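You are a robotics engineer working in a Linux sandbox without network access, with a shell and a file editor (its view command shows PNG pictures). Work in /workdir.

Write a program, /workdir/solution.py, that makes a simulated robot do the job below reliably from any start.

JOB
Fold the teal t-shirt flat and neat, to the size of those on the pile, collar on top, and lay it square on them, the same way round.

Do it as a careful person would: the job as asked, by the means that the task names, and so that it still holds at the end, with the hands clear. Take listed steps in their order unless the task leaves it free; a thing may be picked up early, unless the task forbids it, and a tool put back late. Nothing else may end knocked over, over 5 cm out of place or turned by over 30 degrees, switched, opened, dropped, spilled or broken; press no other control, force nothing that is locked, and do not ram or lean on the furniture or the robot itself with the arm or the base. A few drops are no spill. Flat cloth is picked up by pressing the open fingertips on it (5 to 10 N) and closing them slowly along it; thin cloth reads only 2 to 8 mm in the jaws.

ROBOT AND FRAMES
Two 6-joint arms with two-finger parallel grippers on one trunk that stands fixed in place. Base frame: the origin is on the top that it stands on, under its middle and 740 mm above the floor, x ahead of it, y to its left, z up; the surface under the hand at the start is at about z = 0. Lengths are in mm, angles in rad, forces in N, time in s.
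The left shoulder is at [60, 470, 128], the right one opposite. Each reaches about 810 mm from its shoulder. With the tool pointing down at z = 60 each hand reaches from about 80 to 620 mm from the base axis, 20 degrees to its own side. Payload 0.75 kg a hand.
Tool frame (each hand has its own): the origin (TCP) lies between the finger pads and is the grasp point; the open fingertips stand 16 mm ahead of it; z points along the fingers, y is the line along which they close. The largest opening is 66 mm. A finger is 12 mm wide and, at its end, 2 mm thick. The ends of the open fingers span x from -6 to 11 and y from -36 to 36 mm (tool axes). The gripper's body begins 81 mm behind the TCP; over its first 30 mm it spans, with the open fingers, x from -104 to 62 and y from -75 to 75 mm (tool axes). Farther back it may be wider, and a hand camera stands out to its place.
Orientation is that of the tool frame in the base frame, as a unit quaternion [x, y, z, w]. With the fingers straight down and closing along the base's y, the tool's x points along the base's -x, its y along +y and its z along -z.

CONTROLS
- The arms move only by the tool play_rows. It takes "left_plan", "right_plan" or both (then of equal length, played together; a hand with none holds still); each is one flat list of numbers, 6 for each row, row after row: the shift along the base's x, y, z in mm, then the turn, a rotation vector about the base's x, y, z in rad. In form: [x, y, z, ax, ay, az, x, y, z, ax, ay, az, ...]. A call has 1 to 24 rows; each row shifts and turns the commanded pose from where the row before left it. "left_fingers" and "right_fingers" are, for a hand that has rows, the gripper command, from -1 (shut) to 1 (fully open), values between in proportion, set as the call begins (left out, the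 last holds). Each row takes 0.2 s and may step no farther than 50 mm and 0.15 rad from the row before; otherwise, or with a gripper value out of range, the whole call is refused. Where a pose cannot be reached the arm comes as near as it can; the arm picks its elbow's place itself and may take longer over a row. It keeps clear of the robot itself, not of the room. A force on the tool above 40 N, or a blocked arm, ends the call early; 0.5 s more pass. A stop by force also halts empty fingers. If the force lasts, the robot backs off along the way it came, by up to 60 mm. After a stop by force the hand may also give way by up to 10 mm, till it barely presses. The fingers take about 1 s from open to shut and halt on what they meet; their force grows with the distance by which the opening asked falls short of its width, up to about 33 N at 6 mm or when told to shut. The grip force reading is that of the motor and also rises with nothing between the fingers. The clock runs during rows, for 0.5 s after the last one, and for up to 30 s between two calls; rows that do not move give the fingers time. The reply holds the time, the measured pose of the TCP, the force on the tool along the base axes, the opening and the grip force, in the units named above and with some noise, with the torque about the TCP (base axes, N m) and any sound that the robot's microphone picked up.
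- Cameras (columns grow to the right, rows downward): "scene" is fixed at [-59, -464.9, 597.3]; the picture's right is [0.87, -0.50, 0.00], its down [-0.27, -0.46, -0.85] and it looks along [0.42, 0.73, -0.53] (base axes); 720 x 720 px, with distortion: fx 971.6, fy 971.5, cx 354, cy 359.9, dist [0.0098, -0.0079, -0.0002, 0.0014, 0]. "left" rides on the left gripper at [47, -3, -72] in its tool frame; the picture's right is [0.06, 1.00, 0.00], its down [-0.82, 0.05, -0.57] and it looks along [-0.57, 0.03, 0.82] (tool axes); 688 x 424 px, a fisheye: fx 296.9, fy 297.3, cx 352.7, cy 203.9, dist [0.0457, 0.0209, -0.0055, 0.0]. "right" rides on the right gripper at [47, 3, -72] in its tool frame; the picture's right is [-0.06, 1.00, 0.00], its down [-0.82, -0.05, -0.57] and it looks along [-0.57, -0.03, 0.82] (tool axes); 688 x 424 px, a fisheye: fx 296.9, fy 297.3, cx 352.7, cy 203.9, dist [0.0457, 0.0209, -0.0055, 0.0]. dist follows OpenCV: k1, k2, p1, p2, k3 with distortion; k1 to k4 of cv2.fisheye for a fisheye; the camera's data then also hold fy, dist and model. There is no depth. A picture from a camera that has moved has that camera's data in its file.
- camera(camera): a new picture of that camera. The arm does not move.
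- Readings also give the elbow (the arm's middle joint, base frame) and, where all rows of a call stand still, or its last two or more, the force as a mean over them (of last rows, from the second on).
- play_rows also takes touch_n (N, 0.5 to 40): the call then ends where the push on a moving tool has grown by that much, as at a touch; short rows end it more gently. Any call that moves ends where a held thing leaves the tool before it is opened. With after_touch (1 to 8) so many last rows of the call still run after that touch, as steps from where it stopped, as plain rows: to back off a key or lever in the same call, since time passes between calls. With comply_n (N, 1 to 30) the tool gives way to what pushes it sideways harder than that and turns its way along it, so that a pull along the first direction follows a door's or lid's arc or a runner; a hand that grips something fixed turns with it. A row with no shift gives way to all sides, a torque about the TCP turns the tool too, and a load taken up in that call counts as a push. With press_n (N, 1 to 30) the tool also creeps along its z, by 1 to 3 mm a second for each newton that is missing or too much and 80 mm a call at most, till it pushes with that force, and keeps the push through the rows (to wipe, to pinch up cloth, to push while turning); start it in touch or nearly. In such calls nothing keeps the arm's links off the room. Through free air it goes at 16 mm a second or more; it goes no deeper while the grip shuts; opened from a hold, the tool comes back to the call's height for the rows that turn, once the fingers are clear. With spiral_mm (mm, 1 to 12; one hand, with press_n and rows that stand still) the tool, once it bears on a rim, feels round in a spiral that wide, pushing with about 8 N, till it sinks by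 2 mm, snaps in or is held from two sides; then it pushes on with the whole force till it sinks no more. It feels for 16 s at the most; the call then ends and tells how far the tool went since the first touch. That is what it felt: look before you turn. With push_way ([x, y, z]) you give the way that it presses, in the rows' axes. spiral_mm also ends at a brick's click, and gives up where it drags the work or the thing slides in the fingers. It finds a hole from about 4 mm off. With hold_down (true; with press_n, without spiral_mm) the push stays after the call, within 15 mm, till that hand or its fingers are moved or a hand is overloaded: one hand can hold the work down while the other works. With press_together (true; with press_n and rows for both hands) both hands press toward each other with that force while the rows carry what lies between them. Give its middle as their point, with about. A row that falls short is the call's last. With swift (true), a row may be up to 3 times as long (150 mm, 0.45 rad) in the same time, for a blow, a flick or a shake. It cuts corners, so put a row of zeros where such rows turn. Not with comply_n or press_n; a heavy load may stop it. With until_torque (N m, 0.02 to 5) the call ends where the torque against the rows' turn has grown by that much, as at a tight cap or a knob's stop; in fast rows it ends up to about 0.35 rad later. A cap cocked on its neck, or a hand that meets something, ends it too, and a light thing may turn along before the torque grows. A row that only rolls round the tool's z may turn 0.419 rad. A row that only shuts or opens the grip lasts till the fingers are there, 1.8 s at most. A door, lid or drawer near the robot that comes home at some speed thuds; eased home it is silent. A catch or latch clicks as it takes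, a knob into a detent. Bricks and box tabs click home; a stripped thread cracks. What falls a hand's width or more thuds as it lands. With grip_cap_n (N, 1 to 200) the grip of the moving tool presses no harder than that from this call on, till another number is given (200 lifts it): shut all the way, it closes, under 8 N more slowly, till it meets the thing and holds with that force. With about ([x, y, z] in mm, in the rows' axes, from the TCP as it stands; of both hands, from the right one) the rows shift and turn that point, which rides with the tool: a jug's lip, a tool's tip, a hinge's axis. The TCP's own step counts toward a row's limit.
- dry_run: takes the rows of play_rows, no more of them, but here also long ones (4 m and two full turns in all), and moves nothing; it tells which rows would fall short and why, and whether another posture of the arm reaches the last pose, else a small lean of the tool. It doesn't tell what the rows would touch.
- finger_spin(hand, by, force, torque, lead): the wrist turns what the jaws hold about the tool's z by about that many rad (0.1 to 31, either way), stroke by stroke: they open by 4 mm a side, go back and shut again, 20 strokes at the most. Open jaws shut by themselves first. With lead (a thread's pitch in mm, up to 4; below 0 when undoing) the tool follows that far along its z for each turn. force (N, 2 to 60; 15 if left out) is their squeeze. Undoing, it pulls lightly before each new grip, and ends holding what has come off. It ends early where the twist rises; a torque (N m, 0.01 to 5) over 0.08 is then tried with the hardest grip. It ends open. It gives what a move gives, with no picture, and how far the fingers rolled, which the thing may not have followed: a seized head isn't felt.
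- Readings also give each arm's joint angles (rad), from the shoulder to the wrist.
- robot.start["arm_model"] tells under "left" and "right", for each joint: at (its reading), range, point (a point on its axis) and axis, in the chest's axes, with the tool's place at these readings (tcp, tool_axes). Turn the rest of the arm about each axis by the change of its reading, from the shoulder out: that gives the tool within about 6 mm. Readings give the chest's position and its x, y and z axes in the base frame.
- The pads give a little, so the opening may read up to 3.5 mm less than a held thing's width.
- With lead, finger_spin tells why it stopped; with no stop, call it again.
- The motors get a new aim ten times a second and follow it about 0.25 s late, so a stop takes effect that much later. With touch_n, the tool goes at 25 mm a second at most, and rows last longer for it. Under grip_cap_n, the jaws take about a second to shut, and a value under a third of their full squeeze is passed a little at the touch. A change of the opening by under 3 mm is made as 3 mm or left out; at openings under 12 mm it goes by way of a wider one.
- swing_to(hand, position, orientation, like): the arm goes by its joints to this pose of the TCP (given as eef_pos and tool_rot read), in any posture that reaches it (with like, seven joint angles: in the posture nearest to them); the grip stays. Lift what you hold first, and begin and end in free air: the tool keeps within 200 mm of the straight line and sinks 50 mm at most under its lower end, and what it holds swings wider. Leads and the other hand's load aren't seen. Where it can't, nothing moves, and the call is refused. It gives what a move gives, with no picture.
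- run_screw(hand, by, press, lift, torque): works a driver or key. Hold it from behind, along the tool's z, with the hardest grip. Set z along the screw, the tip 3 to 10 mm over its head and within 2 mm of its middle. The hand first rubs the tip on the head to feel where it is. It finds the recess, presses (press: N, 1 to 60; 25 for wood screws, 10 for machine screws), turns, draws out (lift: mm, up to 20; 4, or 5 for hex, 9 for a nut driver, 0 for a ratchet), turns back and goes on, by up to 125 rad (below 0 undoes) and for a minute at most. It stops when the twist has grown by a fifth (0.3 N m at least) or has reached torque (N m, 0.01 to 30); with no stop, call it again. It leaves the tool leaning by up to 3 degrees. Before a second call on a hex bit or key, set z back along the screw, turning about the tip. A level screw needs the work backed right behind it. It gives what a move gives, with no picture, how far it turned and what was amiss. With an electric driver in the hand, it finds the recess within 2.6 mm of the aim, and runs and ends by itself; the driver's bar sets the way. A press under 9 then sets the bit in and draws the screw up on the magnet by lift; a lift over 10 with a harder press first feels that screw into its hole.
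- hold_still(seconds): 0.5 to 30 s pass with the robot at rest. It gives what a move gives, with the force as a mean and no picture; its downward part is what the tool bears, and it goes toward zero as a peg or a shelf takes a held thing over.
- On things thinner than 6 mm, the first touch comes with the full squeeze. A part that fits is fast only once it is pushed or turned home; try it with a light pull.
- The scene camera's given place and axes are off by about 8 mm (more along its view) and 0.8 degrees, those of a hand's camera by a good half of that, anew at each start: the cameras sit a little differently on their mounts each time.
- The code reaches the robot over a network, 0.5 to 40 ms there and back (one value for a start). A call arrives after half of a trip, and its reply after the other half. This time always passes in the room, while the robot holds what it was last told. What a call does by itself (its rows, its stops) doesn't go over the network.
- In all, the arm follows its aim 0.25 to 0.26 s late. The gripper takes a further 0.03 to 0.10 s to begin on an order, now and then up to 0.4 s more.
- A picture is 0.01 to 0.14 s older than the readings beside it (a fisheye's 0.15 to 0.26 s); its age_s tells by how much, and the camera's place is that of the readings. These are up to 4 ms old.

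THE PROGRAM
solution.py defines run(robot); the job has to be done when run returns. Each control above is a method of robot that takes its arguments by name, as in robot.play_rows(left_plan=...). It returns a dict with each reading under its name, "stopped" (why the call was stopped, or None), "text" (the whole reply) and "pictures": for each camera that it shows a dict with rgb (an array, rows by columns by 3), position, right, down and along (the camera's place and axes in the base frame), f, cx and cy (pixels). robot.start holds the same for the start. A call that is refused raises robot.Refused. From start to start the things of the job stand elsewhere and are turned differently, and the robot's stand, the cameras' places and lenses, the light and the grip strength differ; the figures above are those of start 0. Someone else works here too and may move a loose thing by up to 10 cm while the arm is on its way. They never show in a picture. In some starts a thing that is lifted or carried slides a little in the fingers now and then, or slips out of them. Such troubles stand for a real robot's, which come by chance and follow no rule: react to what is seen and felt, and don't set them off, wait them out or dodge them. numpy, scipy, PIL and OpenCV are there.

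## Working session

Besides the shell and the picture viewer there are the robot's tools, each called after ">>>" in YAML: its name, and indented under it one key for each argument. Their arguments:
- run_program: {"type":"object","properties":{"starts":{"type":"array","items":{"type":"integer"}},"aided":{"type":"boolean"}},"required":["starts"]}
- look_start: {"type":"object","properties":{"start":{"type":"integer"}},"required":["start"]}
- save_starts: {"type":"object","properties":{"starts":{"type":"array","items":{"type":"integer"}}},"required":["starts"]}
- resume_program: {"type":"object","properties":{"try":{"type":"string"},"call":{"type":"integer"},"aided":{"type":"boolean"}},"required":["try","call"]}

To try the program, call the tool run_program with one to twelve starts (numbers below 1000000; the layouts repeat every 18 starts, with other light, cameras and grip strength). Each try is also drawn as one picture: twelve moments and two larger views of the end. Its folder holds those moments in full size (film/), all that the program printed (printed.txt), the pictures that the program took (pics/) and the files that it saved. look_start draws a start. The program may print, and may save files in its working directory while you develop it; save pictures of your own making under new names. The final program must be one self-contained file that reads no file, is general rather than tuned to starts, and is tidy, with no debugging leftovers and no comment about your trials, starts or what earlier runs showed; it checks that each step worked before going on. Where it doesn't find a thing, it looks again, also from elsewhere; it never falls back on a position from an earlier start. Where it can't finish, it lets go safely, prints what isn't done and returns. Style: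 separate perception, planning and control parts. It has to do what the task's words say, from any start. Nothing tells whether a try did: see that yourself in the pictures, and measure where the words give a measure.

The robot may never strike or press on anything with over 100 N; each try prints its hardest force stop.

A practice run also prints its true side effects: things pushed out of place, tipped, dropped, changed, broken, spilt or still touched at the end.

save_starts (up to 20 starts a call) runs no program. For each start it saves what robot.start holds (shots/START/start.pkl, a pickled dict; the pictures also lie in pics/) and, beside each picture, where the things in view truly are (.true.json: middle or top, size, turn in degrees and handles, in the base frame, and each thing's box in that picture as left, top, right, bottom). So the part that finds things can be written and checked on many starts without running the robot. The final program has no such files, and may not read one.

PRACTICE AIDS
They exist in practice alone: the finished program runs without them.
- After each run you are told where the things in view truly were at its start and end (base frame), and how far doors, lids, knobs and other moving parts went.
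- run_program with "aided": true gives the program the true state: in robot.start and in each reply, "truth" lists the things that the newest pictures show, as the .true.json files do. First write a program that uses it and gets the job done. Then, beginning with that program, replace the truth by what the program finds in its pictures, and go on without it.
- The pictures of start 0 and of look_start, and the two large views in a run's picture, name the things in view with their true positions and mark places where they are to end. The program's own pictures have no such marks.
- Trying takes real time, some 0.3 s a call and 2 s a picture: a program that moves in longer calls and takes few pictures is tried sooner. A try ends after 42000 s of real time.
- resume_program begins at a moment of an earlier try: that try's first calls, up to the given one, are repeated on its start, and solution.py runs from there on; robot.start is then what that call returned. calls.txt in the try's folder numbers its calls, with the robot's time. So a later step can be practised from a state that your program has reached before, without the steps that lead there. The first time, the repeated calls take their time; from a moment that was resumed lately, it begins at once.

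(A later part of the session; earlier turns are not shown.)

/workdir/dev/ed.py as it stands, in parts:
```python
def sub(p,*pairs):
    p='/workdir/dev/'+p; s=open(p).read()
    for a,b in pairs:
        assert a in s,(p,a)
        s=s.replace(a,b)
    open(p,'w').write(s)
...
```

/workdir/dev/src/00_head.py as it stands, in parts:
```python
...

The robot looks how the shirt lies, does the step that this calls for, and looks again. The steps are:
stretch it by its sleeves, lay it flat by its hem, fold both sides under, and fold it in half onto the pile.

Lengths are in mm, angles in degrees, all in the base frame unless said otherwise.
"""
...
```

```bash
cd /workdir/dev; cat src/35_handlings.py
```

```text
# ---------------------------------------------------------------- planning: how the shirt is handled

SIDES = {'left': 1, 'right': -1}
TABLE_MIDDLE = np.array([320.0, 90.0])  # of the part that both hands reach
PLACES = np.array(list(itertools.product(np.arange(420.0, 561, 10), np.arange(-40.0, 261, 10))))
ZIGZAG = 27.0  # by which the hands go beyond the left fold before they turn back
HANDS_APART = 78.0  # on the strip: so far in, the pinches keep the side folds shut
PLEAT = 26.0  # of each half of the strip, taken up into the fingers


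@dataclass
class Handling:
    """Pinches, the legs (ways, mm a row) along which they are carried, and where the fingers slip off to."""
    name: str
    grasps: dict
    legs: list
    away: dict = field(default_factory=dict)
    firm: float = 0.0


@dataclass
class Plan:
    """A handling with the poses for its pinches and its legs."""
    handling: Handling
    pinch: dict
    paths: list
    cost: float

    @property
    def name(self):
        return self.handling.name


@dataclass
class Patting:
    """Poses in which the fingertips, so far open, press the cloth flat."""
    name: str
    poses: list
    opening: float


def choose_plan(room, handlings):
    """For the first handling that the arms can do, else the one they come nearest to; None if no pinch is in reach."""
    plans = []
    for handling in handlings:
        legs = [ways for ways, _ in handling.legs]
        plans.append(Plan(handling, *plan_carry(room, handling.grasps, legs, handling.firm)))
        if plans[-1].cost < FORBIDDEN:
            break
    return min((plan for plan in plans if plan.pinch), key=lambda plan: plan.cost, default=None)


@dataclass
class Hold:
    """The line between the two pinches: the left hand is on its frame's left."""
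    frame: Frame
    half: float
    floor: float
    leans: dict

    @classmethod
    def of(cls, grasps, room, stretch=0.0):
        left, right = (grasps[h].centre for h in HANDS)
        leans = {h: g.lean for h, g in grasps.items()}
        return cls(Frame.across(left, right), distance(left, right) / 2 + stretch, room.table, leans)

    def over(self, frame, ahead, height, lean=0.0):
        """The hands' ways with the line across frame, so far ahead of it and so high."""
        turn = wrap(frame.angle - self.frame.angle)
        return {h: Way(np.r_[frame.point(ahead, side * self.half), self.floor + height], turn,
                       lean * frame.ahead - side * self.leans[h] * frame.left) for h, side in SIDES.items()}

    def along(self, frame, *stations):
        return [self.over(frame, *station) for station in stations]


def table_clearance(room, points):
    """How far places on the table lie from the wall, the pole's foot, the arms' plates and the pile."""
    pile = room.pile
    from_pile = abs(pile.frame.local(points)) - [pile.length / 2 + 10, pile.width / 2 + 10]
    from_plates = np.maximum(points[..., 0] - 170, 370 - abs(points[..., 1]))
    return np.min([-room.wall.local(points)[..., 0], np.linalg.norm(points, axis=-1) - POLE[0][1], from_plates,
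                   from_pile.max(-1), 450 - points[..., 1]], 0)


def excess(value, scale):
    return (np.maximum(value, 0) / scale) ** 2


def choose_place(room, outline, visits, angles, wrists=()):
    """The frame in which cloth of this half outline lies clear and the visits (hand, a, b, height) are easiest.

    wrists are places (hand, a, b) over which a wrist must get for the next pinch.
    """
    outline = np.concatenate([np.linspace(p, q, 6) for p, q in zip(outline, outline[1:])])
    cloth = np.concatenate([outline * [1, part] for part in np.linspace(-1, 1, 7)])
    options = []
    for angle in angles:
        turn = Frame(np.zeros(2), angle)
        cost = excess(30 - table_clearance(room, PLACES[:, None] + turn.point(*cloth.T)).min(1), 6)
        for hand, a, b, height in visits:
            tip = PLACES + turn.point(a, b)
            out = np.linalg.norm(tip - SHOULDER[hand][:2], axis=1)
            stretch = np.hypot(out, height + WRIST + TIP - SHOULDER[hand][2])
            cost += excess(stretch - 560, 80) + excess(stretch - 785, 6)
            cost += excess(200 - out, 25) + excess(135 - np.linalg.norm(tip, axis=1), 20)
            cost += excess(room.wall.local(tip)[:, 0] + 70, 25) * (height < WALL_HEIGHT)
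        for hand, a, b in wrists:
            cost += excess(np.linalg.norm(PLACES + turn.point(a, b) - SHOULDER[hand][:2], axis=1) - 555, 8)
        options.append((cost.min(), Frame(PLACES[cost.argmin()], angle)))
    return min(options, key=lambda option: option[0])[1]


def both_hands(a, half, height):
    return [(hand, a, side * half, height) for hand, side in SIDES.items()]


def plan_sleeve_stretch(room, shirt):
    """Lifts the heap by its sleeve ends, draws them apart, and lays it down with the hem towards the robot."""
    middle = shirt.points.mean(0)
    ends = sorted(find_sleeve_ends(shirt), key=lambda end: -end[1])
    grasps = {h: Grasp('spot', end, unit(end - middle), closing=100, opening=43, slack=30)
              for h, end in zip(HANDS, ends)}
    wide = replace(Hold.of(grasps, room), frame=Frame(middle, 0.0), half=HALF_SPAN - 15)
    outline = [(25, 0), (25, HALF_SPAN), (-60, HALF_SPAN), (-70, HALF_BODY + 20), (-300, HALF_BODY + 20), (-300, 0)]
    place = choose_place(room, outline, both_hands(0, wide.half, 35) + both_hands(-270, wide.half, 370), [0])
    lift = [{h: Way(np.r_[g.centre, room.table + 190]) for h, g in grasps.items()},
            replace(wide, half=170).over(place, -200, 370), wide.over(place, -270, 370)]
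    lay = wide.along(place, (-280, 300), (-220, 220), (-130, 130), (-40, 70), (0, 35))
    yield Handling('stretch', grasps, [(lift, 35), (lay, 30)])


def plan_flattening(room, shirt, corners):
    """Hangs the shirt from a left and a right corner and lays it out flat, ending with them near the robot."""
    edge, length = Frame.across(*corners), BODY_LENGTH
    inward = np.sign(edge.local(shirt.points.mean(0))[0])
    outward = [unit(side * edge.left - inward * edge.ahead) for side in SIDES.values()]
    grasps = {h: Grasp('corner', corner, out, closing=heading(out), opening=33, inset=5)
              for h, corner, out in zip(HANDS, corners, outward)}
    hold = Hold.of(grasps, room)
    outline = [(0, 0), (-95, HALF_SPAN - 15), (-195, 200), (-170, HALF_BODY), (-length, HALF_BODY), (-length, 0)]
    place = choose_place(room, outline, both_hands(20, hold.half, length) + both_hands(-length, hold.half, 10),
                         np.arange(-25, 1, 2.5), [('left', -170, -75), ('right', 130 - length, -75)])
    lift = hold.along(hold.frame, (70 * inward, 150), (150 * inward, 320))
    lift += hold.along(place, (-70, length + 35), (20, length + 15))
    lay = hold.along(place, (20, length + 3), (-35, length - 30), (-220, 215), (-335, 110, 15), (20 - length, 35, 30))
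    legs = [(lift, 35), (lay, 28), (hold.along(place, (5 - length, 10, 30)), 15)]
    away = {h: 12 * unit(side * place.left - place.ahead) for h, side in SIDES.items()}
    for slack in (10, 45):
        yield Handling('flatten', {h: replace(g, slack=slack) for h, g in grasps.items()}, legs, away)


def fold_line_grasps(shirt, collar, corners, half):
    """Grasps at the shoulder and at the hem, just inside the fold line that lies by half to the right."""
    shoulder, hem = collar.at(-20), collar.at(-BODY_LENGTH)
    if corners and distance(*corners) > 1.65 * HALF_BODY:
        hem = Frame.across(*corners)
    top, bottom = (shirt.edge(end.point(0, 6 - min(out, shirt.sides(end, -30 * way)[1])), way * end.ahead, 45)
                   for end, way, out in ((shoulder, 1, half), (hem, -1, half + 5)))
    line = unit(top - bottom)
    return {'left': Grasp('edge', top, line, closing=heading(line) + 90, opening=42, inset=17),
            'right': Grasp('edge', bottom, -line, closing=heading(line) + 90, opening=54, inset=24, layers=2)}


def plan_side_folds(room, shirt, chest, corners):
    """Hangs the shirt from its right fold line and lays it down in a zigzag, which tucks both sides under."""
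    half, length = room.pile.width / 2 - FLARE, BODY_LENGTH
    grasps = fold_line_grasps(shirt, chest.at(room.pile.length / 2), corners, half)
    hold = Hold.of(grasps, room, stretch=7)
    visits = [(hand, a, b, height) for hand, a in zip(HANDS, (-30, 10 - length))
              for b, height in ((-110, 360), (50, 170), (0, 100), (-half, 10))]
    strip = choose_place(room, [(0, 0), (0, half + 13), (-length, half + 13), (-length, 0)],
                         visits + both_hands(-length / 2, half, 0), np.arange(-10, 6, 2.5))
    fold = strip.at(-10 - length / 2, half, turn=-90)  # on the left fold, pointing to the right one
    left, right = shirt.sides(chest, -room.pile.length / 2)
    right = np.clip(right, half - 20, half)
    missed = left - half if abs(left - half) < 30 else 0  # by a left fold that is there already
    width, hang = half - missed + right - 3, right + HALF_SPAN - 1
    sleeve = ZIGZAG + hang - width + 3
    lift = hold.along(hold.frame, (-40, 130), (-90, 260))
    lift += hold.along(fold, (half + ZIGZAG + 10, hang + 36), (sleeve + 8, hang + 36))
    touch_down = hold.along(fold, (sleeve, hang))
    lay_left_side = hold.along(fold, (ZIGZAG + 72, width + 71), (ZIGZAG - 8, width))
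    lay_middle = hold.along(fold, (52, width - 35), (width / 2, width / 2 + 4, -15), (width - 23, 40, -30))
    set_down = hold.along(fold, (width - 1, 16, -30))
    legs = [(lift, 35), (touch_down, 18), (lay_left_side, 25), (lay_middle, 22), (set_down, 15)]
    yield Handling('fold', grasps, legs, {h: 10 * fold.ahead for h in HANDS})


def plan_stacking(room, shirt, chest):
    """Lifts the strip at its middle, so that the halves hang back to back, and lays it on the pile, collar first."""
    pile = room.pile
    front, strip = pile.length / 2, centre_line(shirt, chest)
    edges = [shirt.edge(strip.point(-front - 4, side * pile.width / 2), side * strip.left, 45)
             for side in SIDES.values()]
    inset = (distance(*edges) - HANDS_APART) / 2
    grasps = {h: Grasp('edge', edge, side * strip.left, closing=strip.angle, opening=FULL_OPENING, inset=inset,
                       slack=0, lean=lean, layers=4) for (h, side), edge, lean in zip(SIDES.items(), edges, (44, 4))}
    hold = Hold.of(grasps, room, stretch=3)
    lift = hold.along(hold.frame, (35, 90), (85, 175), (100, 260))
    hold = replace(hold, floor=pile.top)
    hang, rear = pile.length + 4 - PLEAT, -front - 7
    for start in front + np.array([25, 10, -5]):
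        reach = distance(pile.frame.point(start, hold.half), SHOULDER['left'][:2])
        skew = np.interp(reach, (600, 720), (-7, 11))  # the cloth hangs farther right as the left arm stretches
        landing = pile.frame.at(start, skew)
        legs = [(lift, 22), (hold.along(landing, (8, hang + 42)), 25), (hold.along(landing, (0, hang + 15)), 12),
                (hold.along(landing, (-45, hang - 25)), 18), (hold.along(pile.frame, (0, front), (rear + 58, 48)), 20),
                (hold.along(pile.frame, (rear + PLEAT, 20)), 12)]
        yield Handling('stack', grasps, legs, {h: -10 * pile.frame.ahead for h in HANDS}, firm=1.0)


def plan_drag(room, shirt):
    """Draws a shirt that lies out of reach towards the middle, with one hand."""
    way = TABLE_MIDDLE - shirt.points.mean(0)
    spot = shirt.lobe(shirt.extreme(unit(way)))
    grasp = Grasp('spot', spot, unit(way), closing=90, opening=40, slack=45)
    for hand in sorted(HANDS, key=lambda h: distance(spot, SHOULDER[h][:2])):
        ways = [{hand: Way(np.r_[spot + part * way, room.table + 30])} for part in (0.6, 1.2)]
        yield Handling('drag', {hand: grasp}, [(ways, 25)])


def pat_poses(room, hand, frame, spots, height):
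    """Poses with both fingertips in line with frame; spots that are out of reach are left out."""
    yaw = reachable_yaw(hand, frame.angle - 90 * SIDES[hand])
    options = [best_poses(room, {hand: pinch_choices(np.r_[frame.point(*spot), height], yaw, 10, np.zeros(2))})
               for spot in spots]
    return [poses for poses, cost in options if cost < FORBIDDEN]


def plan_creasing(room, shirt, chest):
    """Pats along both side folds of the strip, so that they keep their shape when it is lifted."""
    lane = shirt.sides(chest, -room.pile.length / 2).mean() - 16
    spots = [(a, side * lane) for side in (1, -1) for a in (40, -95, -230)[::side]]
    return Patting('crease', pat_poses(room, 'left', centre_line(shirt, chest), spots, room.table + 18), 64)


def plan_smoothing(room, chest):
    """Pats the shirt on the pile all over; the sides come first, so that they do not spread."""
    lane = room.pile.width / 2 - 28
    spots = [(a, part * lane) for a in (-55, 40) for part in (1, -1, 0, 0.55, -0.55)]
    return Patting('smooth', pat_poses(room, 'right', chest, spots, room.pile.top + FOLDED_HEIGHT), 46)


def next_handlings(room, shirt, chest, last, neat_strip):
    """What would bring the shirt on from how it lies, the best first; last names the step before."""
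    corners = find_hem_corners(shirt, chest)
    if neat_strip and last == 'crease':
        yield plan_stacking(room, shirt, chest)
    if lies_straight(shirt, chest) and (last == 'flatten' or not corners):
        yield plan_side_folds(room, shirt, chest, corners)
    if corners:
        hem = Frame.across(*corners)
        if -30 < hem.angle < 110 and lies_face_down(shirt):  # hung from its right side, it is turned like a page
            yield plan_flattening(room, shirt, [shirt.extreme(towards(hem.angle - 35)), corners[1]])
        yield plan_flattening(room, shirt, corners if abs(hem.angle) < 110 else corners[::-1])
    yield plan_sleeve_stretch(room, shirt)
    yield plan_drag(room, shirt)


def plan_next(room, shirt, history):
    """The next step; history names those so far. With each fold that was made, more is let pass in the strip."""
    chest = find_chest(shirt.map, room.pile)
    lenience = 1 + 0.3 * history[:-1].count('fold')
    neat_strip = lies_straight(shirt, chest) and strip_error(shirt, chest, room.pile) < lenience
    if neat_strip and history[-1] == 'fold':
        return plan_creasing(room, shirt, chest)
    for handlings in next_handlings(room, shirt, chest, history[-1], neat_strip):
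        with suppress(Trouble):
            plan = choose_plan(room, handlings)
            if plan:
                return plan
    raise Trouble('the shirt is out of reach')
```

```bash
cd /workdir/dev; cat src/20_maps.py
```

```text
# ---------------------------------------------------------------- perception: the table from above

CLOTH = 0.17  # what is that much more teal than the table is cloth
LOOK_CELL = 2.0  # of the picture that is kept of the pile's print
WHOLE_PRINT = 0.7  # the least match of a print that lies open


@dataclass
class Chart:
    """A grid over the table; its rows run back from the frame's origin, its columns to the right."""
    frame: Frame
    shape: tuple
    cell: float

    @classmethod
    def around(cls, frame, length, width, cell):
        shape = int(length / cell) | 1, int(width / cell) | 1
        return cls(frame.at(shape[0] // 2 * cell, shape[1] // 2 * cell), shape, cell)

    def place(self, index):
        return self.frame.point(-self.cell * index[..., 0], -self.cell * index[..., 1])

    def points(self, height=None):
        flat = self.place(np.moveaxis(np.indices(self.shape), 0, -1))
        return flat if height is None else np.dstack([flat, np.full(self.shape, height)])

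    def sample(self, image, points):
        index = (-self.frame.local(points) / self.cell).astype(np.float32)
        values = ndimage.map_coordinates(image.astype(np.float32), np.moveaxis(index, -1, 0).reshape(2, -1), order=1)
        return values.reshape(index.shape[:-1])

    def disc(self, radius):
        size = int(2 * radius / self.cell) | 1
        return cv2.getStructuringElement(cv2.MORPH_ELLIPSE, (size, size))


TABLE_CHART = Chart.around(Frame(np.array([310.0, 40.0]), 0.0), 760, 1000, 2.0)


@dataclass
class Map:
    """A chart filled from pictures: their colours, how teal they are, and where anything was seen."""
    chart: Chart
    rgb: np.ndarray
    teal: np.ndarray
    known: np.ndarray

    @property
    def plain(self):
        """Cloth without print."""
        return self.known & (cv2.GaussianBlur(self.teal, (0, 0), 0.7) > CLOTH)

    @property
    def cloth(self):
        """Cloth, with the print on it."""
        plain = cv2.morphologyEx(self.plain.astype(np.uint8), cv2.MORPH_OPEN, self.chart.disc(1.5))
        return ndimage.binary_fill_holes(plain)

    @property
    def ink(self):
        return self.cloth & self.known & (self.teal < CLOTH)


def hide_pile(view, room):
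    """The view's clear pixels without those that the pile covers."""
    pile, clear = room.pile, view.clear.copy()
    a, b = pile.length / 2 + 14, pile.width / 2 + 14
    steps = np.linspace(-1, 1, 7)
    rim = np.concatenate([pile.frame.point(a * steps, s * b) for s in (-1, 1)] +
                         [pile.frame.point(s * a, b * steps) for s in (-1, 1)])
    box = np.concatenate([np.c_[rim, np.full(len(rim), z)] for z in (room.table, pile.top)])
    box = box[unit(box - view.position) @ view.axes[2] > 0.25]
    if len(box) > 2:
        cv2.fillConvexPoly(clear, cv2.convexHull(view.pixels(box).astype(np.int32)), 0)
    return clear


def draw_map(views, mounts, chart, height, room=None):
    """Each cell is taken from the view that sees it most steeply; with room, the pile and the wall are left out."""
    points = chart.points(height)
    rgb, teal, best = np.zeros(chart.shape + (3,), np.uint8), np.zeros(chart.shape, np.float32), np.zeros(chart.shape)
    for view in views:
        clear = hide_pile(view, room) if room else view.clear
        steep = unit(view.position - points)[..., 2] * (view.sample(clear * 255, points) > 250)
        take = steep > best
        best[take] = steep[take]
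        rgb[take] = view.sample(view.rgb, points)[take]
        teal[take] = tealness(rgb[take]) - mounts[view.hand].tint
    known = best > 0.3
    if room:
        known &= room.wall.local(points)[..., 0] < 5
    return Map(chart, rgb, teal * known, known)


def blob(mask, seed=None):
    """The connected part of mask that is largest, or that holds most of seed."""
    labels, count = ndimage.label(mask)
    sizes = np.bincount(labels[mask if seed is None else mask & seed], minlength=count + 1)
    if not sizes.any():
        raise Trouble('no cloth in view')
    return labels == sizes.argmax()


def find_wall(table_map):
    """The foot of the partition: the straight line beyond which the table's colour turns darker and bluer."""
    rgb = cv2.GaussianBlur(table_map.rgb.astype(np.float32), (0, 0), 1) + 10
    blue = np.log(rgb[..., 2]) - 2 * np.log(rgb[..., 0])
    usable = cv2.erode((table_map.known & (table_map.teal < 0.25)).astype(np.uint8), table_map.chart.disc(6))
    ahead, along = np.meshgrid(np.arange(460.0, 720, 2), np.arange(-400.0, 450, 5), indexing='ij')
    best = (0.0, None)
    for angle in np.arange(-20, 20.1, 0.5):
        points = Frame(np.zeros(2), angle).point(ahead, along)
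        value, valid = table_map.chart.sample(blue, points), table_map.chart.sample(usable, points) > 0.99
        step = (np.clip(value[5:] - value[:-5], -0.4, 0.4) * (valid[5:] & valid[:-5])).sum(1)
        if step.max() > best[0]:
            best = step.max(), Frame(towards(angle) * (ahead[step.argmax(), 0] + 5), angle)
    return best[1] if best[0] > 4 else None


# ---------------------------------------------------------------- perception: the pile and the shirt

def spread_of(mask, chart, frame):
    """Back, front, right and left edge of mask in frame; a side is where most of its length lies."""
    a, b = frame.local(chart.place(np.argwhere(mask))).T
    back, front = np.percentile(a, [0.3, 99.7])
    middle = (a > back + 0.2 * (front - back)) & (a < front - 0.2 * (front - back))
    right, left = np.percentile(b[middle], [1, 99]) + np.array([-0.01, 0.01]) * np.ptp(b[middle])
    return back, front, right, left


def mirror_axis(mask, chart, angles):
    """The frame about whose axis mask is most nearly symmetric, and the part of it that is."""
    points = chart.place(np.argwhere(mask))[::3]

    def mirrored(angle):
        frame = Frame(points.mean(0), angle)
        a, b = frame.local(points).T
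        return frame, chart.sample(mask, frame.point(a, -b)).mean()

    return max(map(mirrored, angles), key=lambda m: m[1])


def find_print_spot(table_map):
    """Where most ink lies together, and how much of it, in square mm."""
    cell = table_map.chart.cell
    ink = cv2.boxFilter(table_map.ink.astype(np.float32), -1, (int(130 / cell),) * 2, normalize=False)
    ink = cv2.GaussianBlur(ink, (0, 0), 15 / cell)
    return table_map.chart.place(np.array(np.unravel_index(ink.argmax(), ink.shape))), ink.max() * cell ** 2


def find_folded(top_map, top):
    """The folded shirt whose print shows whole; the print lies off its middle, away from the collar."""
    chart = top_map.chart
    spot, amount = find_print_spot(top_map)
    if amount < 1800:
        raise Trouble('no folded shirt in view')
    ink = top_map.ink & (np.linalg.norm(chart.points() - spot, axis=-1) < 95)
    cloth = top_map.cloth.astype(np.uint8)
    core = blob(cv2.morphologyEx(cloth, cv2.MORPH_OPEN, chart.disc(45)) > 0, ink)
    shirt = blob((cv2.dilate(core.astype(np.uint8), chart.disc(26)) & cloth) > 0, ink)
    rough = heading(chart.place(np.argwhere(shirt)).mean(0) - chart.place(np.argwhere(ink)).mean(0))
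    frame, _ = mirror_axis(shirt, chart, rough + np.arange(-20, 20.1, 0.5))
    back, front, right, left = spread_of(shirt, chart, frame)
    if front - back > 0.7 * BODY_LENGTH:
        raise Trouble('the print in view is not on a folded shirt')
    frame = frame.at((back + front) / 2, (right + left) / 2)
    look = chart.sample(ink, Chart.around(frame, front - back, left - right, LOOK_CELL).points())
    return Pile(frame, front - back, left - right, top, look)


def find_pile(views, mounts, features):
    """The pile, roughly; its height is that of the features on its print."""
    spot = find_print_spot(draw_map(views, mounts, TABLE_CHART, 50))[0]
    heights = features[np.linalg.norm(features[:, :2] - spot, axis=1) < 70, 2]
    if len(heights) < 5:
        raise Trouble('the height of the pile does not show')
    top = float(np.median(heights))
    return find_folded(draw_map(views, mounts, Chart.around(Frame(spot, 0), 400, 400, 1.5), top), top)


def find_chest(table_map, pile):
    """Where the face of the pile's top shirt lies on this shirt, by their prints; None if its print is not open."""
    spot, amount = find_print_spot(table_map)
    if amount < 500:
        return None
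    ink = cv2.GaussianBlur(table_map.ink.astype(np.float32), (0, 0), 2 / table_map.chart.cell)
    model = cv2.GaussianBlur(pile.look, (0, 0), 2 / LOOK_CELL)

    def match(angle):
        chart = Chart.around(Frame(spot, angle), pile.length + 200, pile.width + 140, LOOK_CELL)
        scores = cv2.matchTemplate(table_map.chart.sample(ink, chart.points()), model, cv2.TM_CCORR)
        index = np.array(np.unravel_index(scores.argmax(), scores.shape)) + np.array(model.shape) // 2
        return scores.max() / (model ** 2).sum(), Frame(chart.place(index), wrap(angle))

    rough = max(map(match, np.arange(0, 360, 6.0)), key=lambda m: m[0])[1].angle
    score, frame = max(map(match, rough + np.arange(-5, 5.1, 1)), key=lambda m: m[0])
    return frame if score > WHOLE_PRINT else None


@dataclass
class Shirt:
    """The loose shirt as it lies."""
    map: Map
    mask: np.ndarray
    ink: np.ndarray = None

    @classmethod
    def on(cls, table_map):
        mask = blob(table_map.cloth)
        if mask.sum() * table_map.chart.cell ** 2 < 8000:
            raise Trouble('the shirt is not in view')
        return cls(table_map, mask)

    @property
    def points(self):
        return self.map.chart.place(np.argwhere(self.mask))

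    @property
    def area(self):
        return self.mask.sum() * self.map.chart.cell ** 2

    def extreme(self, direction, near=None, radius=np.inf):
        points = self.points
        if near is not None:
            points = points[np.linalg.norm(points - near, axis=1) < radius]
        if not len(points):
            raise Trouble('no cloth where a corner should be')
        reach = points @ direction
        return points[reach > reach.max() - 2].mean(0)

    def edge(self, near, outward, radius):
        """Where the line through near leaves the cloth in the direction outward."""
        line = near + np.arange(-radius, radius, 0.5)[:, None] * outward
        inside = np.flatnonzero(self.map.chart.sample(self.mask, line) > 0.5)
        if not len(inside) or inside[-1] == len(line) - 1:
            raise Trouble('no edge where one should be')
        return line[inside[-1]]

    def lobe(self, corner, radius=30.0):
        points = self.points
        return points[np.linalg.norm(points - corner, axis=1) < radius].mean(0)

    def sides(self, frame, ahead):
        """How far it reaches to the left and to the right of frame's axis, so far ahead."""
        a, b = frame.local(self.points).T
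        across = b[abs(a - ahead) < 8]
        return np.array([across.max(initial=0), -across.min(initial=0)])

    def rear_corners(self, frame):
        return [self.extreme(unit(side * frame.left - frame.ahead)) for side in (1, -1)]


def find_shirt(views, mounts, room):
    """The loose shirt. Its ink is sought view by view: on a heap, some of them show it merged with the table."""
    def drawn(some):
        return draw_map(some, mounts, TABLE_CHART, room.table + 5, room)

    shirt = Shirt.on(drawn(views))
    near = cv2.dilate(shirt.mask.astype(np.uint8), TABLE_CHART.disc(20)) > 0
    return replace(shirt, ink=near & np.any([drawn([view]).ink for view in views], 0))


def find_sleeve_ends(shirt):
    """In a heap the sleeves trail to either side of the chest, which the print marks; else its farthest ends serve."""
    chart, points = shirt.map.chart, shirt.points
    if shirt.ink.sum() * chart.cell ** 2 > 200 and shirt.area < 0.35 * SHIRT_AREA:
        trail = heading(points.mean(0) - np.median(chart.place(np.argwhere(shirt.ink)), 0))
        angles = trail - 65, trail + 65
    else:
        longest = max(range(0, 180, 5), key=lambda angle: np.ptp(points @ towards(angle)))
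        angles = longest, longest + 180
    return [shirt.lobe(shirt.extreme(towards(angle))) for angle in angles]


def find_hem_corners(shirt, chest):
    """The left and the right corner of the hem, if the body lies open; its wider end has the sleeves."""
    frame = chest
    if not chest:
        frame, symmetry = mirror_axis(shirt.mask, shirt.map.chart, np.arange(0, 180, 2.0))
        if symmetry < 0.85 or shirt.area < 0.5 * SHIRT_AREA:
            return None
        if sum(frame.local(shirt.extreme(side * frame.left))[0] for side in (1, -1)) < 0:
            frame = frame.at(0, turn=-180)
    corners = shirt.rear_corners(frame)
    return corners if 1.3 * HALF_BODY < distance(*corners) < 2.25 * HALF_BODY else None


def lies_face_down(shirt):
    return shirt.area > 0.8 * SHIRT_AREA and find_print_spot(shirt.map)[1] < 500


def lies_straight(shirt, chest):
    """Whether it lies face up at its full length, with the collar away from the robot."""
    if not chest or abs(chest.angle) > 35:
        return False
    a, b = chest.local(shirt.points).T
    lanes = [a[abs(b - lane) < 6] for lane in (-45, 0, 45)]
    return all(len(lane) and np.ptp(lane) > BODY_LENGTH - 30 for lane in lanes)


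def centre_line(shirt, chest):
    """The chest's frame moved onto the line between the middles of the strip's two ends."""
    front, back = (chest.point(ahead, np.subtract(*shirt.sides(chest, ahead)) / 2) for ahead in (50, -280))
    return Frame(front, heading(front - back)).at(-50)


def strip_error(shirt, chest, pile):
    """The strip's worst fault, as a part of what may pass: sticking out, too wide a chest, too narrow, bulging."""
    stations = pile.length / 2 - np.arange(50, BODY_LENGTH - 20, 16)
    beyond = np.array([shirt.sides(chest, ahead) for ahead in stations]) - (pile.width / 2 - FLARE)
    middle = len(beyond) // 2
    wide, narrow = np.median(beyond[:middle], 0).max(), np.percentile(-beyond, 70, axis=0).max()
    bulge = (beyond[middle] - (beyond[0] + beyond[-1]) / 2).sum()
    return max(beyond.max() / 33, wide / 10, narrow / 20, bulge / 15)


def stacking_error(top_map, chest, pile):
    """How far the shirt on the pile is off its corners, or any cloth beyond its edges."""
    half = np.array([pile.length, pile.width]) / 2
    corners = (half * [[1, 1], [1, -1], [-1, 1], [-1, -1]]).T
    off = abs(pile.frame.local(chest.point(*corners)) - corners.T).max()
    return max(off, (abs(pile.frame.local(Shirt.on(top_map).points)) - half).max())


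def find_shift(before, now):
    """How far the cloth in the close map now lies from where the map before has it, and the part that still differs."""
    chart, margin = now.chart, 45
    shape = tuple(n + 2 * int(margin / chart.cell) for n in chart.shape)
    wide = Chart(chart.frame.at(margin, margin), shape, chart.cell)
    was_known = before.chart.sample(before.known, wide.points())
    was = before.chart.sample(before.plain, wide.points()) * was_known
    cloth, bare = now.plain.astype(np.float32), (now.known & ~now.plain).astype(np.float32)
    differ = cv2.matchTemplate(was, bare, cv2.TM_CCORR) + cv2.matchTemplate(was_known - was, cloth, cv2.TM_CCORR)
    differ /= np.maximum(cv2.matchTemplate(was_known, cloth + bare, cv2.TM_CCORR), 1)
    shifts = np.moveaxis(np.indices(differ.shape), 0, -1) * chart.cell - margin
    index = np.unravel_index((differ + 2e-5 * (shifts ** 2).sum(-1)).argmin(), differ.shape)
    return Frame(np.zeros(2), chart.frame.angle).point(*shifts[index]), float(differ[index])
```

```bash
cd /workdir/dev; cat src/30_planning.py src/40_control.py
```

```text
# ---------------------------------------------------------------- planning: arm postures

DOWN = Rot.from_quat([0, 1, 0, 0])
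YAW_MIDDLE = {'left': -55.0, 'right': 55.0}  # the wrist rolls half a turn either way from about here
HAND_BALLS = np.array([  # x, y, z, radius in tool axes: fingers, body, both cameras, wrist
    [0, -22, -50, 20], [0, 22, -50, 20], [0, -48, -96, 30], [0, 48, -96, 30], [44, 0, -88, 22],
    [-55, 0, -105, 25], [-95, 0, -125, 38], [0, 0, -140, 38], [0, 0, -200, 44]], float)
ARM_BALLS = np.array([[0.2, 32], [0.4, 32], [0.6, 32], [0.8, 32], [1.0, 45]])  # part of the way to the elbow, radius
BALL_RADII = np.r_[HAND_BALLS[:, 3], ARM_BALLS[:, 1]]
POLE = ((60.0, 58.0), (120.0, 40.0), (900.0, 20.0))  # on the base's axis: up to which height, radius
WALL_HEIGHT = 340.0
LEAST_REACH = {'left': 130.0, 'right': 235.0}  # of the wrist; the right elbow has no room to lean back
SIDE_LIMIT = 550.0  # a wall may stand right beside an arm's plate
TILTS = np.array([t for t in itertools.product(np.arange(-80, 81, 8.0), repeat=2) if np.hypot(*t) <= 80])
TWISTS = np.array([0, -15, 15, -30, 30, -45, 45, -60, 60], float)
FORBIDDEN = 10000.0  # the cost of a pose that is out of reach or too near to something
HOVER = 65.0  # from so far off, a pinch is aimed


def rotation(yaw, tilt):
    """The tool pointing down, turned by yaw, its fingers then leaned by the vector tilt."""
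    yaw, tilt = np.radians(yaw), np.radians(tilt)
    zero = np.zeros_like(yaw)
    lean = Rot.from_rotvec(np.stack([tilt[..., 1], -tilt[..., 0], zero], -1))
    return lean * Rot.from_rotvec(np.stack([zero, zero, yaw], -1)) * DOWN


def reachable_yaw(hand, yaw):
    return YAW_MIDDLE[hand] + wrap(yaw - YAW_MIDDLE[hand])


@dataclass
class Pose:
    """Where the fingertips are and how the tool is turned; at yaw 0 they close along y."""
    tip: np.ndarray
    yaw: float = 0.0
    tilt: np.ndarray = field(default_factory=lambda: np.zeros(2))

    @classmethod
    def of(cls, hand, tip, rot):
        z = rot.apply(UP)
        tilt = unit(z[:2]) * math.degrees(math.acos(np.clip(-z[2], -1, 1)))
        yaw = heading((rot.inv() * rotation(0.0, tilt)).inv().apply([1, 0, 0]) * [1, -1, 1])
        return cls(tip, reachable_yaw(hand, yaw), tilt)

    @property
    def rot(self):
        return rotation(self.yaw, self.tilt)

    def moved(self, shift):
        return replace(self, tip=self.tip + shift)

    def drawn_back(self, by):
        return self.moved(-by * self.rot.apply(UP))

    def blend(self, other, part):
        return Pose(*(a + (b - a) * part for a, b in
                      ((self.tip, other.tip), (self.yaw, other.yaw), (self.tilt, other.tilt))))


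def postures(hand, tip, yaw, tilt):
    """For many tool turns at one tip place: the balls that bound the arm, and how far it is overstrained."""
    tool = rotation(yaw, tilt).as_matrix()
    x, y, z = np.moveaxis(tool, -1, 0)
    tcp = tip - TIP * z
    elbow, wrist, hinge = arm_links(hand, tcp, z)
    reach, upper, fore = wrist - SHOULDER[hand], unit(elbow - SHOULDER[hand]), unit(wrist - elbow)
    twist = np.arctan2(dot(hinge, z), dot(np.cross(hinge, fore), z))
    pitch = np.arccos(dot(fore, z))
    roll = np.degrees(np.arctan2(reach[:, 1], reach[:, 0])) - yaw
    roll = np.radians(roll + wrap(np.degrees(np.arctan2(dot(fore, y), -dot(fore, x))) - roll))
    beyond = (pitch - 2.03, 0.35 - pitch, abs(twist) - 1.7, abs(roll) - 2.8,
              np.arccos(upper[:, 2]) - 1.4, np.arccos(dot(upper, fore)) - 2.45)  # rad
    strain = 100 * np.maximum(beyond, 0).sum(0) + np.maximum(np.linalg.norm(reach, axis=1) - 588, 0)
    strain += np.maximum(LEAST_REACH[hand] - np.linalg.norm(reach[:, :2], axis=1), 0)
    hand_balls = tcp[:, None] + np.einsum('nij,bj->nbi', tool, HAND_BALLS[:, :3])
    arm_balls = wrist[:, None] + ARM_BALLS[:, :1] * (elbow - wrist)[:, None]
    return np.concatenate([hand_balls, arm_balls], 1), strain


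def room_clearance(room, balls):
    """The least gap between each set of balls and the table, the wall, the pole and the pile."""
    z = balls[..., 2] - room.table
    gaps = [z + 6, SIDE_LIMIT - abs(balls[..., 1]),
            np.maximum(-room.wall.local(balls)[..., 0], z - WALL_HEIGHT)]
    from_pole = np.hypot(np.maximum(balls[..., 0], 0), balls[..., 1])  # no arm gets round behind it
    gaps += [np.hypot(np.maximum(from_pole - radius, 0), np.maximum(z - top, 0)) for top, radius in POLE]
    if room.pile:
        pile = room.pile
        outside = np.maximum(abs(pile.frame.local(balls)) - [pile.length / 2, pile.width / 2], 0)
        gaps.append(np.hypot(np.linalg.norm(outside, axis=-1), np.maximum(balls[..., 2] - pile.top, 0)))
    return (np.min(gaps, 0) - BALL_RADII).min(-1)


def crowding(gap):
    return FORBIDDEN * (gap < 8) + 20 * np.maximum(8 - gap, 0) + 0.6 * np.maximum(30 - gap, 0)


def best_poses(room, choices, back=0.0):
    """choices: hand -> (tip, yaws, tilts, costs). Gives the cheapest poses that keep clear, and their cost.

    With back, they must also keep clear when drawn back that far along the fingers.
    """
    rated = {}
    for hand, (tip, yaw, tilt, cost) in choices.items():
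        balls, strain = postures(hand, tip, yaw, tilt)
        if back:
            drawn_back, more = postures(hand, tip - back * rotation(yaw, tilt).apply(UP), yaw, tilt)
            strain, cost = np.maximum(strain, more), cost + crowding(room_clearance(room, drawn_back))
        cost = cost + FORBIDDEN * (strain > 0) + 20 * strain + crowding(room_clearance(room, balls))
        order = np.argsort(cost)
        order = np.r_[order[:40], order[40:600:8]]
        rated[hand] = order, cost[order], balls[order]
    if len(rated) == 1:
        picks, total = [0], next(iter(rated.values()))[1][0]
    else:
        (_, cost_a, balls_a), (_, cost_b, balls_b) = rated.values()
        apart = np.linalg.norm(balls_a[:, None, :, None] - balls_b[None, :, None], axis=-1)
        cost = cost_a[:, None] + cost_b + crowding((apart - BALL_RADII[:, None] - BALL_RADII).min((2, 3)))
        picks, total = np.unravel_index(cost.argmin(), cost.shape), cost.min()
    poses = {}
    for (hand, (tip, yaw, tilt, _)), pick in zip(choices.items(), picks):
        index = rated[hand][0][pick]
        poses[hand] = Pose(np.asarray(tip, float), float(yaw[index]), tilt[index])
    return poses, float(total)


def free_choices(wish, before, firm):
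    """Any turn of the tool, priced by how far it is from the wish and from the pose before.

    firm is a further price on the lean that would turn held cloth within its own plane.
    """
    yaw = np.repeat(wish.yaw + TWISTS, len(TILTS))
    tilt = np.tile(TILTS + wish.tilt, (len(TWISTS), 1))
    cost = 0.8 * abs(yaw - wish.yaw) + np.linalg.norm(tilt - wish.tilt, axis=1)
    cost += firm * abs((tilt - wish.tilt) @ towards(wish.yaw))
    if before:
        cost += 0.01 * ((yaw - before.yaw) ** 2 + ((tilt - before.tilt) ** 2).sum(1))
    return wish.tip, yaw, tilt, cost


def pinch_choices(tip, yaw, slack, wished_tilt):
    """Turns that keep both fingertips level: the tool may lean only about the line along which they close."""
    twist, lean = (g.ravel() for g in np.meshgrid(np.arange(-slack, slack + 1, 5.0), np.arange(-48, 49, 3.0)))
    turn = np.radians(yaw + twist)
    tilt = lean[:, None] * np.c_[np.cos(turn), np.sin(turn)]
    return tip, yaw + twist, tilt, 1.5 * abs(twist) + np.linalg.norm(tilt - wished_tilt, axis=1)


def plan_path(room, wishes, start=None, firm=0.0):
    """wishes: a list of hand -> Pose. Gives the nearest poses that can be had, and their cost."""
    path, total = [], 0.0
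    for wish in wishes:
        before = path[-1] if path else start or {}
        poses, cost = best_poses(room, {h: free_choices(w, before.get(h), firm) for h, w in wish.items()})
        path.append(poses)
        total += cost
    return path, total


@dataclass
class Grasp:
    """A place on the cloth's outline and how to pinch it."""
    kind: str  # 'corner', 'edge' or 'spot'
    point: np.ndarray
    outward: np.ndarray
    closing: float  # the heading along which the fingers close
    opening: float
    inset: float = 0.0
    slack: float = 15.0  # by which the closing heading may be missed
    lean: float = 0.0  # wished for, with the fingers pointing inward
    layers: int = 1  # of cloth that the pinch has to take

    @property
    def centre(self):
        return self.point - self.inset * self.outward

    def found_on(self, shirt, shift):
        """The same grasp on a new view of the shirt, which shows it shifted by about that much."""
        point = self.point + shift
        if self.kind == 'corner':
            point = shirt.extreme(self.outward, point, 22)
        elif self.kind == 'edge':
            point = shirt.edge(point, self.outward, 32)
        return replace(self, point=point)


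@dataclass
class Way:
    """Where a hand carries what it holds: the place, how far that is turned, and the wished lean of the fingers."""
    tip: np.ndarray
    turn: float = 0.0
    tilt: np.ndarray = field(default_factory=lambda: np.zeros(2))


def plan_carry(room, grasps, legs, firm):
    """The pinch poses from which the legs (lists of hand -> Way) are carried out best, the legs' poses, the cost."""
    plans = []
    ways = [way for leg in legs for way in leg]
    for flips in itertools.product((-90, 90), repeat=len(grasps)):
        yaws = {h: reachable_yaw(h, g.closing + flip) for (h, g), flip in zip(grasps.items(), flips)}
        choices = {h: pinch_choices(np.r_[g.centre, room.table], yaws[h], g.slack, -g.lean * g.outward)
                   for h, g in grasps.items()}
        pinch, cost = best_poses(room, choices, HOVER)
        if cost > FORBIDDEN:
            continue
        wishes = [{h: Pose(w.tip, pinch[h].yaw + w.turn, w.tilt) for h, w in way.items()} for way in ways]
        path, more = plan_path(room, wishes, pinch, firm)
        plans.append((3 * cost + more, pinch, path))
    if not plans:
        return None, None, np.inf
    cost, pinch, path = min(plans, key=lambda plan: plan[0])
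    ends = np.cumsum([len(leg) for leg in legs])
    return pinch, [path[end - len(leg):end] for end, leg in zip(ends, legs)], cost


def spaced_like(poses, planned, got):
    """The poses with the hands as much farther apart, and as much out of level, as got is against planned."""
    if len(poses) == 1:
        return poses
    line, planned, got = (p['left'].tip - p['right'].tip for p in (poses, planned, got))
    half = (unit(line) * (np.linalg.norm(got) - np.linalg.norm(planned)) + UP * (got - planned)) / 2
    return {'left': poses['left'].moved(half), 'right': poses['right'].moved(-half)}


def plan_travel(room, start, goal):
    """A way for empty hands over the things on the table."""
    level = room.table + 130
    a, b = ({h: p.moved(UP * max(level - p.tip[2], 0)) for h, p in poses.items()} for poses in (start, goal))
    far = max(max(distance(a[h].tip, b[h].tip) / 110, abs(a[h].yaw - b[h].yaw) / 40) for h in goal)
    wishes = [{h: a[h].blend(b[h], part) for h in goal} for part in np.linspace(0, 1, 2 + int(far))]
    return plan_path(room, wishes)[0] + [goal]


# ---------------------------------------------------------------- control

MAX_ROWS = 24
MAX_SHIFT, MAX_TURN = 49.0, 0.148  # mm and rad in one row
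MOST_MISS = 40.0  # by which a hand may end off its way
LEAST_BEND = 0.35  # rad; rows may fail to move an elbow that is straighter


def tracks_through(start, path, step, rest):
    """Each hand's poses, row by row, from start through path and for rest rows more."""
    tracks = {h: [pose] for h, pose in start.items()}
    for before, goal in zip([start] + path, path):
        count = 1
        for h, a in before.items():
            turn = math.radians(math.hypot(goal[h].yaw - a.yaw, distance(goal[h].tilt, a.tilt)))
            count = max(count, math.ceil(distance(goal[h].tip, a.tip) / step), math.ceil(1.15 * turn / MAX_TURN))
        for h, track in tracks.items():
            track += [before[h].blend(goal[h], (i + 1) / count) for i in range(count)]
    for track in tracks.values():
        track[-1:] = [track[-2].blend(track[-1], 0.7)] + track[-1:] * (1 + rest)  # a short last row stops softly
    return tracks


def split_rows(rows):
    """Divides the rows (hand -> array) that are too long for the robot."""
    sizes = [np.linalg.norm(r.reshape(-1, 2, 3), axis=2) / [MAX_SHIFT, MAX_TURN] for r in rows.values()]
    parts = 1 + np.max(sizes, (0, 2)).astype(int)
    return {h: np.repeat(r / parts[:, None], parts, 0) for h, r in rows.items()}


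class Arms:
    """Moves the hands in corrected coordinates: what the cameras showed to be wrong in the readings is taken out."""

    def __init__(self, robot):
        self.robot = robot
        self.reading = robot.start
        self.offsets = {h: np.zeros(6) for h in HANDS}

    def read_tool(self, hand):
        return np.array(self.reading[hand + '_eef_pos'], float), Rot.from_quat(self.reading[hand + '_tool_rot'])

    def pose(self, hand):
        tcp, tool = turn_joints(hand, *self.read_tool(hand), self.offsets[hand])
        return Pose.of(hand, tcp + TIP * tool.apply(UP), tool)

    def poses(self, hands=HANDS):
        return {h: self.pose(h) for h in hands}

    def miss(self, poses):
        return max(distance(self.pose(h).tip, p.tip) for h, p in poses.items())

    def gap(self, hand):
        return self.reading[hand + '_finger_gap']

    def rows(self, hand, poses):
        tool = Rot.concatenate([p.rot for p in poses])
        tcp = np.array([p.tip for p in poses]) - TIP * tool.apply(UP)
        tcp, tool = turn_joints(hand, tcp, tool, -self.offsets[hand])
        tcp -= trailing(hand, tcp, tool.apply(UP), np.array(self.reading[hand + '_force']))
        return np.c_[np.diff(tcp, axis=0), (tool[1:] * tool[:-1].inv()).as_rotvec()]

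    def command(self, control, **arguments):
        try:
            self.reading = control(**arguments)
        except self.robot.Refused as refusal:
            raise Trouble(f'a move was refused: {refusal}') from refusal
        if self.reading['stopped']:
            raise Trouble('a move was stopped: ' + self.reading['stopped'])

    def play(self, rows, opening=None, **how):
        """Plays rows (hand -> array) in as many calls as they need, up to a row that is out of reach."""
        if opening is not None:
            opening = opening if isinstance(opening, dict) else dict.fromkeys(rows, opening)
            how.update({h + '_fingers': 2 * opening[h] / FULL_OPENING - 1 for h in rows})
        for first in range(0, len(next(iter(rows.values()))), MAX_ROWS):
            plans = {h + '_plan': r[first:first + MAX_ROWS].ravel().tolist() for h, r in rows.items()}
            self.command(self.robot.play_rows, **plans, **how)
            if 'out of reach' in self.reading['text']:
                break

    def follow(self, path, step=40.0, opening=None, rest=0):
        """Goes through path (a list of hand -> Pose), at most step mm a row; a pose out of reach is skipped."""
        for _ in range(3):
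            tracks = tracks_through(self.poses(path[0]), path, step, rest)
            self.play(split_rows({h: self.rows(h, track) for h, track in tracks.items()}), opening)
            if self.miss(path[-1]) < MOST_MISS:
                return
            path = path[1 + np.argmin([self.miss(poses) for poses in path]):] or path[-1:]
        raise Trouble('a hand did not get to its place')

    def bend_elbow(self, hand):
        """Takes an arm that is nearly straight back a little: by its joints and by rows in turn, till it follows."""
        for attempt in range(5):
            joints, (tcp, tool) = self.reading[hand + '_joint angles'], self.read_tool(hand)
            if joints[3] > LEAST_BEND:
                return
            inward = unit((SHOULDER[hand] - tcp) * [1, 1, 0])
            with suppress(Trouble):
                if attempt % 2:
                    self.play({hand: np.tile(np.r_[25 * inward, 0, 0, 0], (10, 1))})
                else:
                    self.command(self.robot.swing_to, hand=hand, position=(tcp + 90 * inward).tolist(),
                                 orientation=tool.as_quat().tolist(), like=list(joints))

    def stand(self, hands, rows, opening=None, **how):
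        self.play({h: np.zeros((rows, 6)) for h in hands}, opening, **how)

    def picture(self, hand):
        return self.robot.camera(camera=hand)['pictures'][hand]
```

```bash
cd /workdir/dev; python3 - <<'E'
from ed import sub
sub('src/00_head.py', ("""The steps are:
stretch it by its sleeves, lay it flat by its hem, fold both sides under, and fold it in half onto the pile.
""", """The steps are:
stretch it by its sleeves, lay it flat by its hem, fold both sides under, crease these folds, fold it in half onto
the pile, and pat it flat there.
"""))
sub('src/20_maps.py', ("angles = trail - 65, trail + 65", "angles = trail - 62, trail + 68"))
E
python3 mkclean.py; timeout 500 python3 fake2.py 9 | tail; python3 pick.py 2 8 10 11 14 17 7 1 4 12 15 16
```

```text
1499 lines
Done.
9 t 318.9 cpu 49
[175844, 756458, 552124, 442793, 927356, 776699, 833713, 102799, 341950, 214428, 816981, 626362]
```

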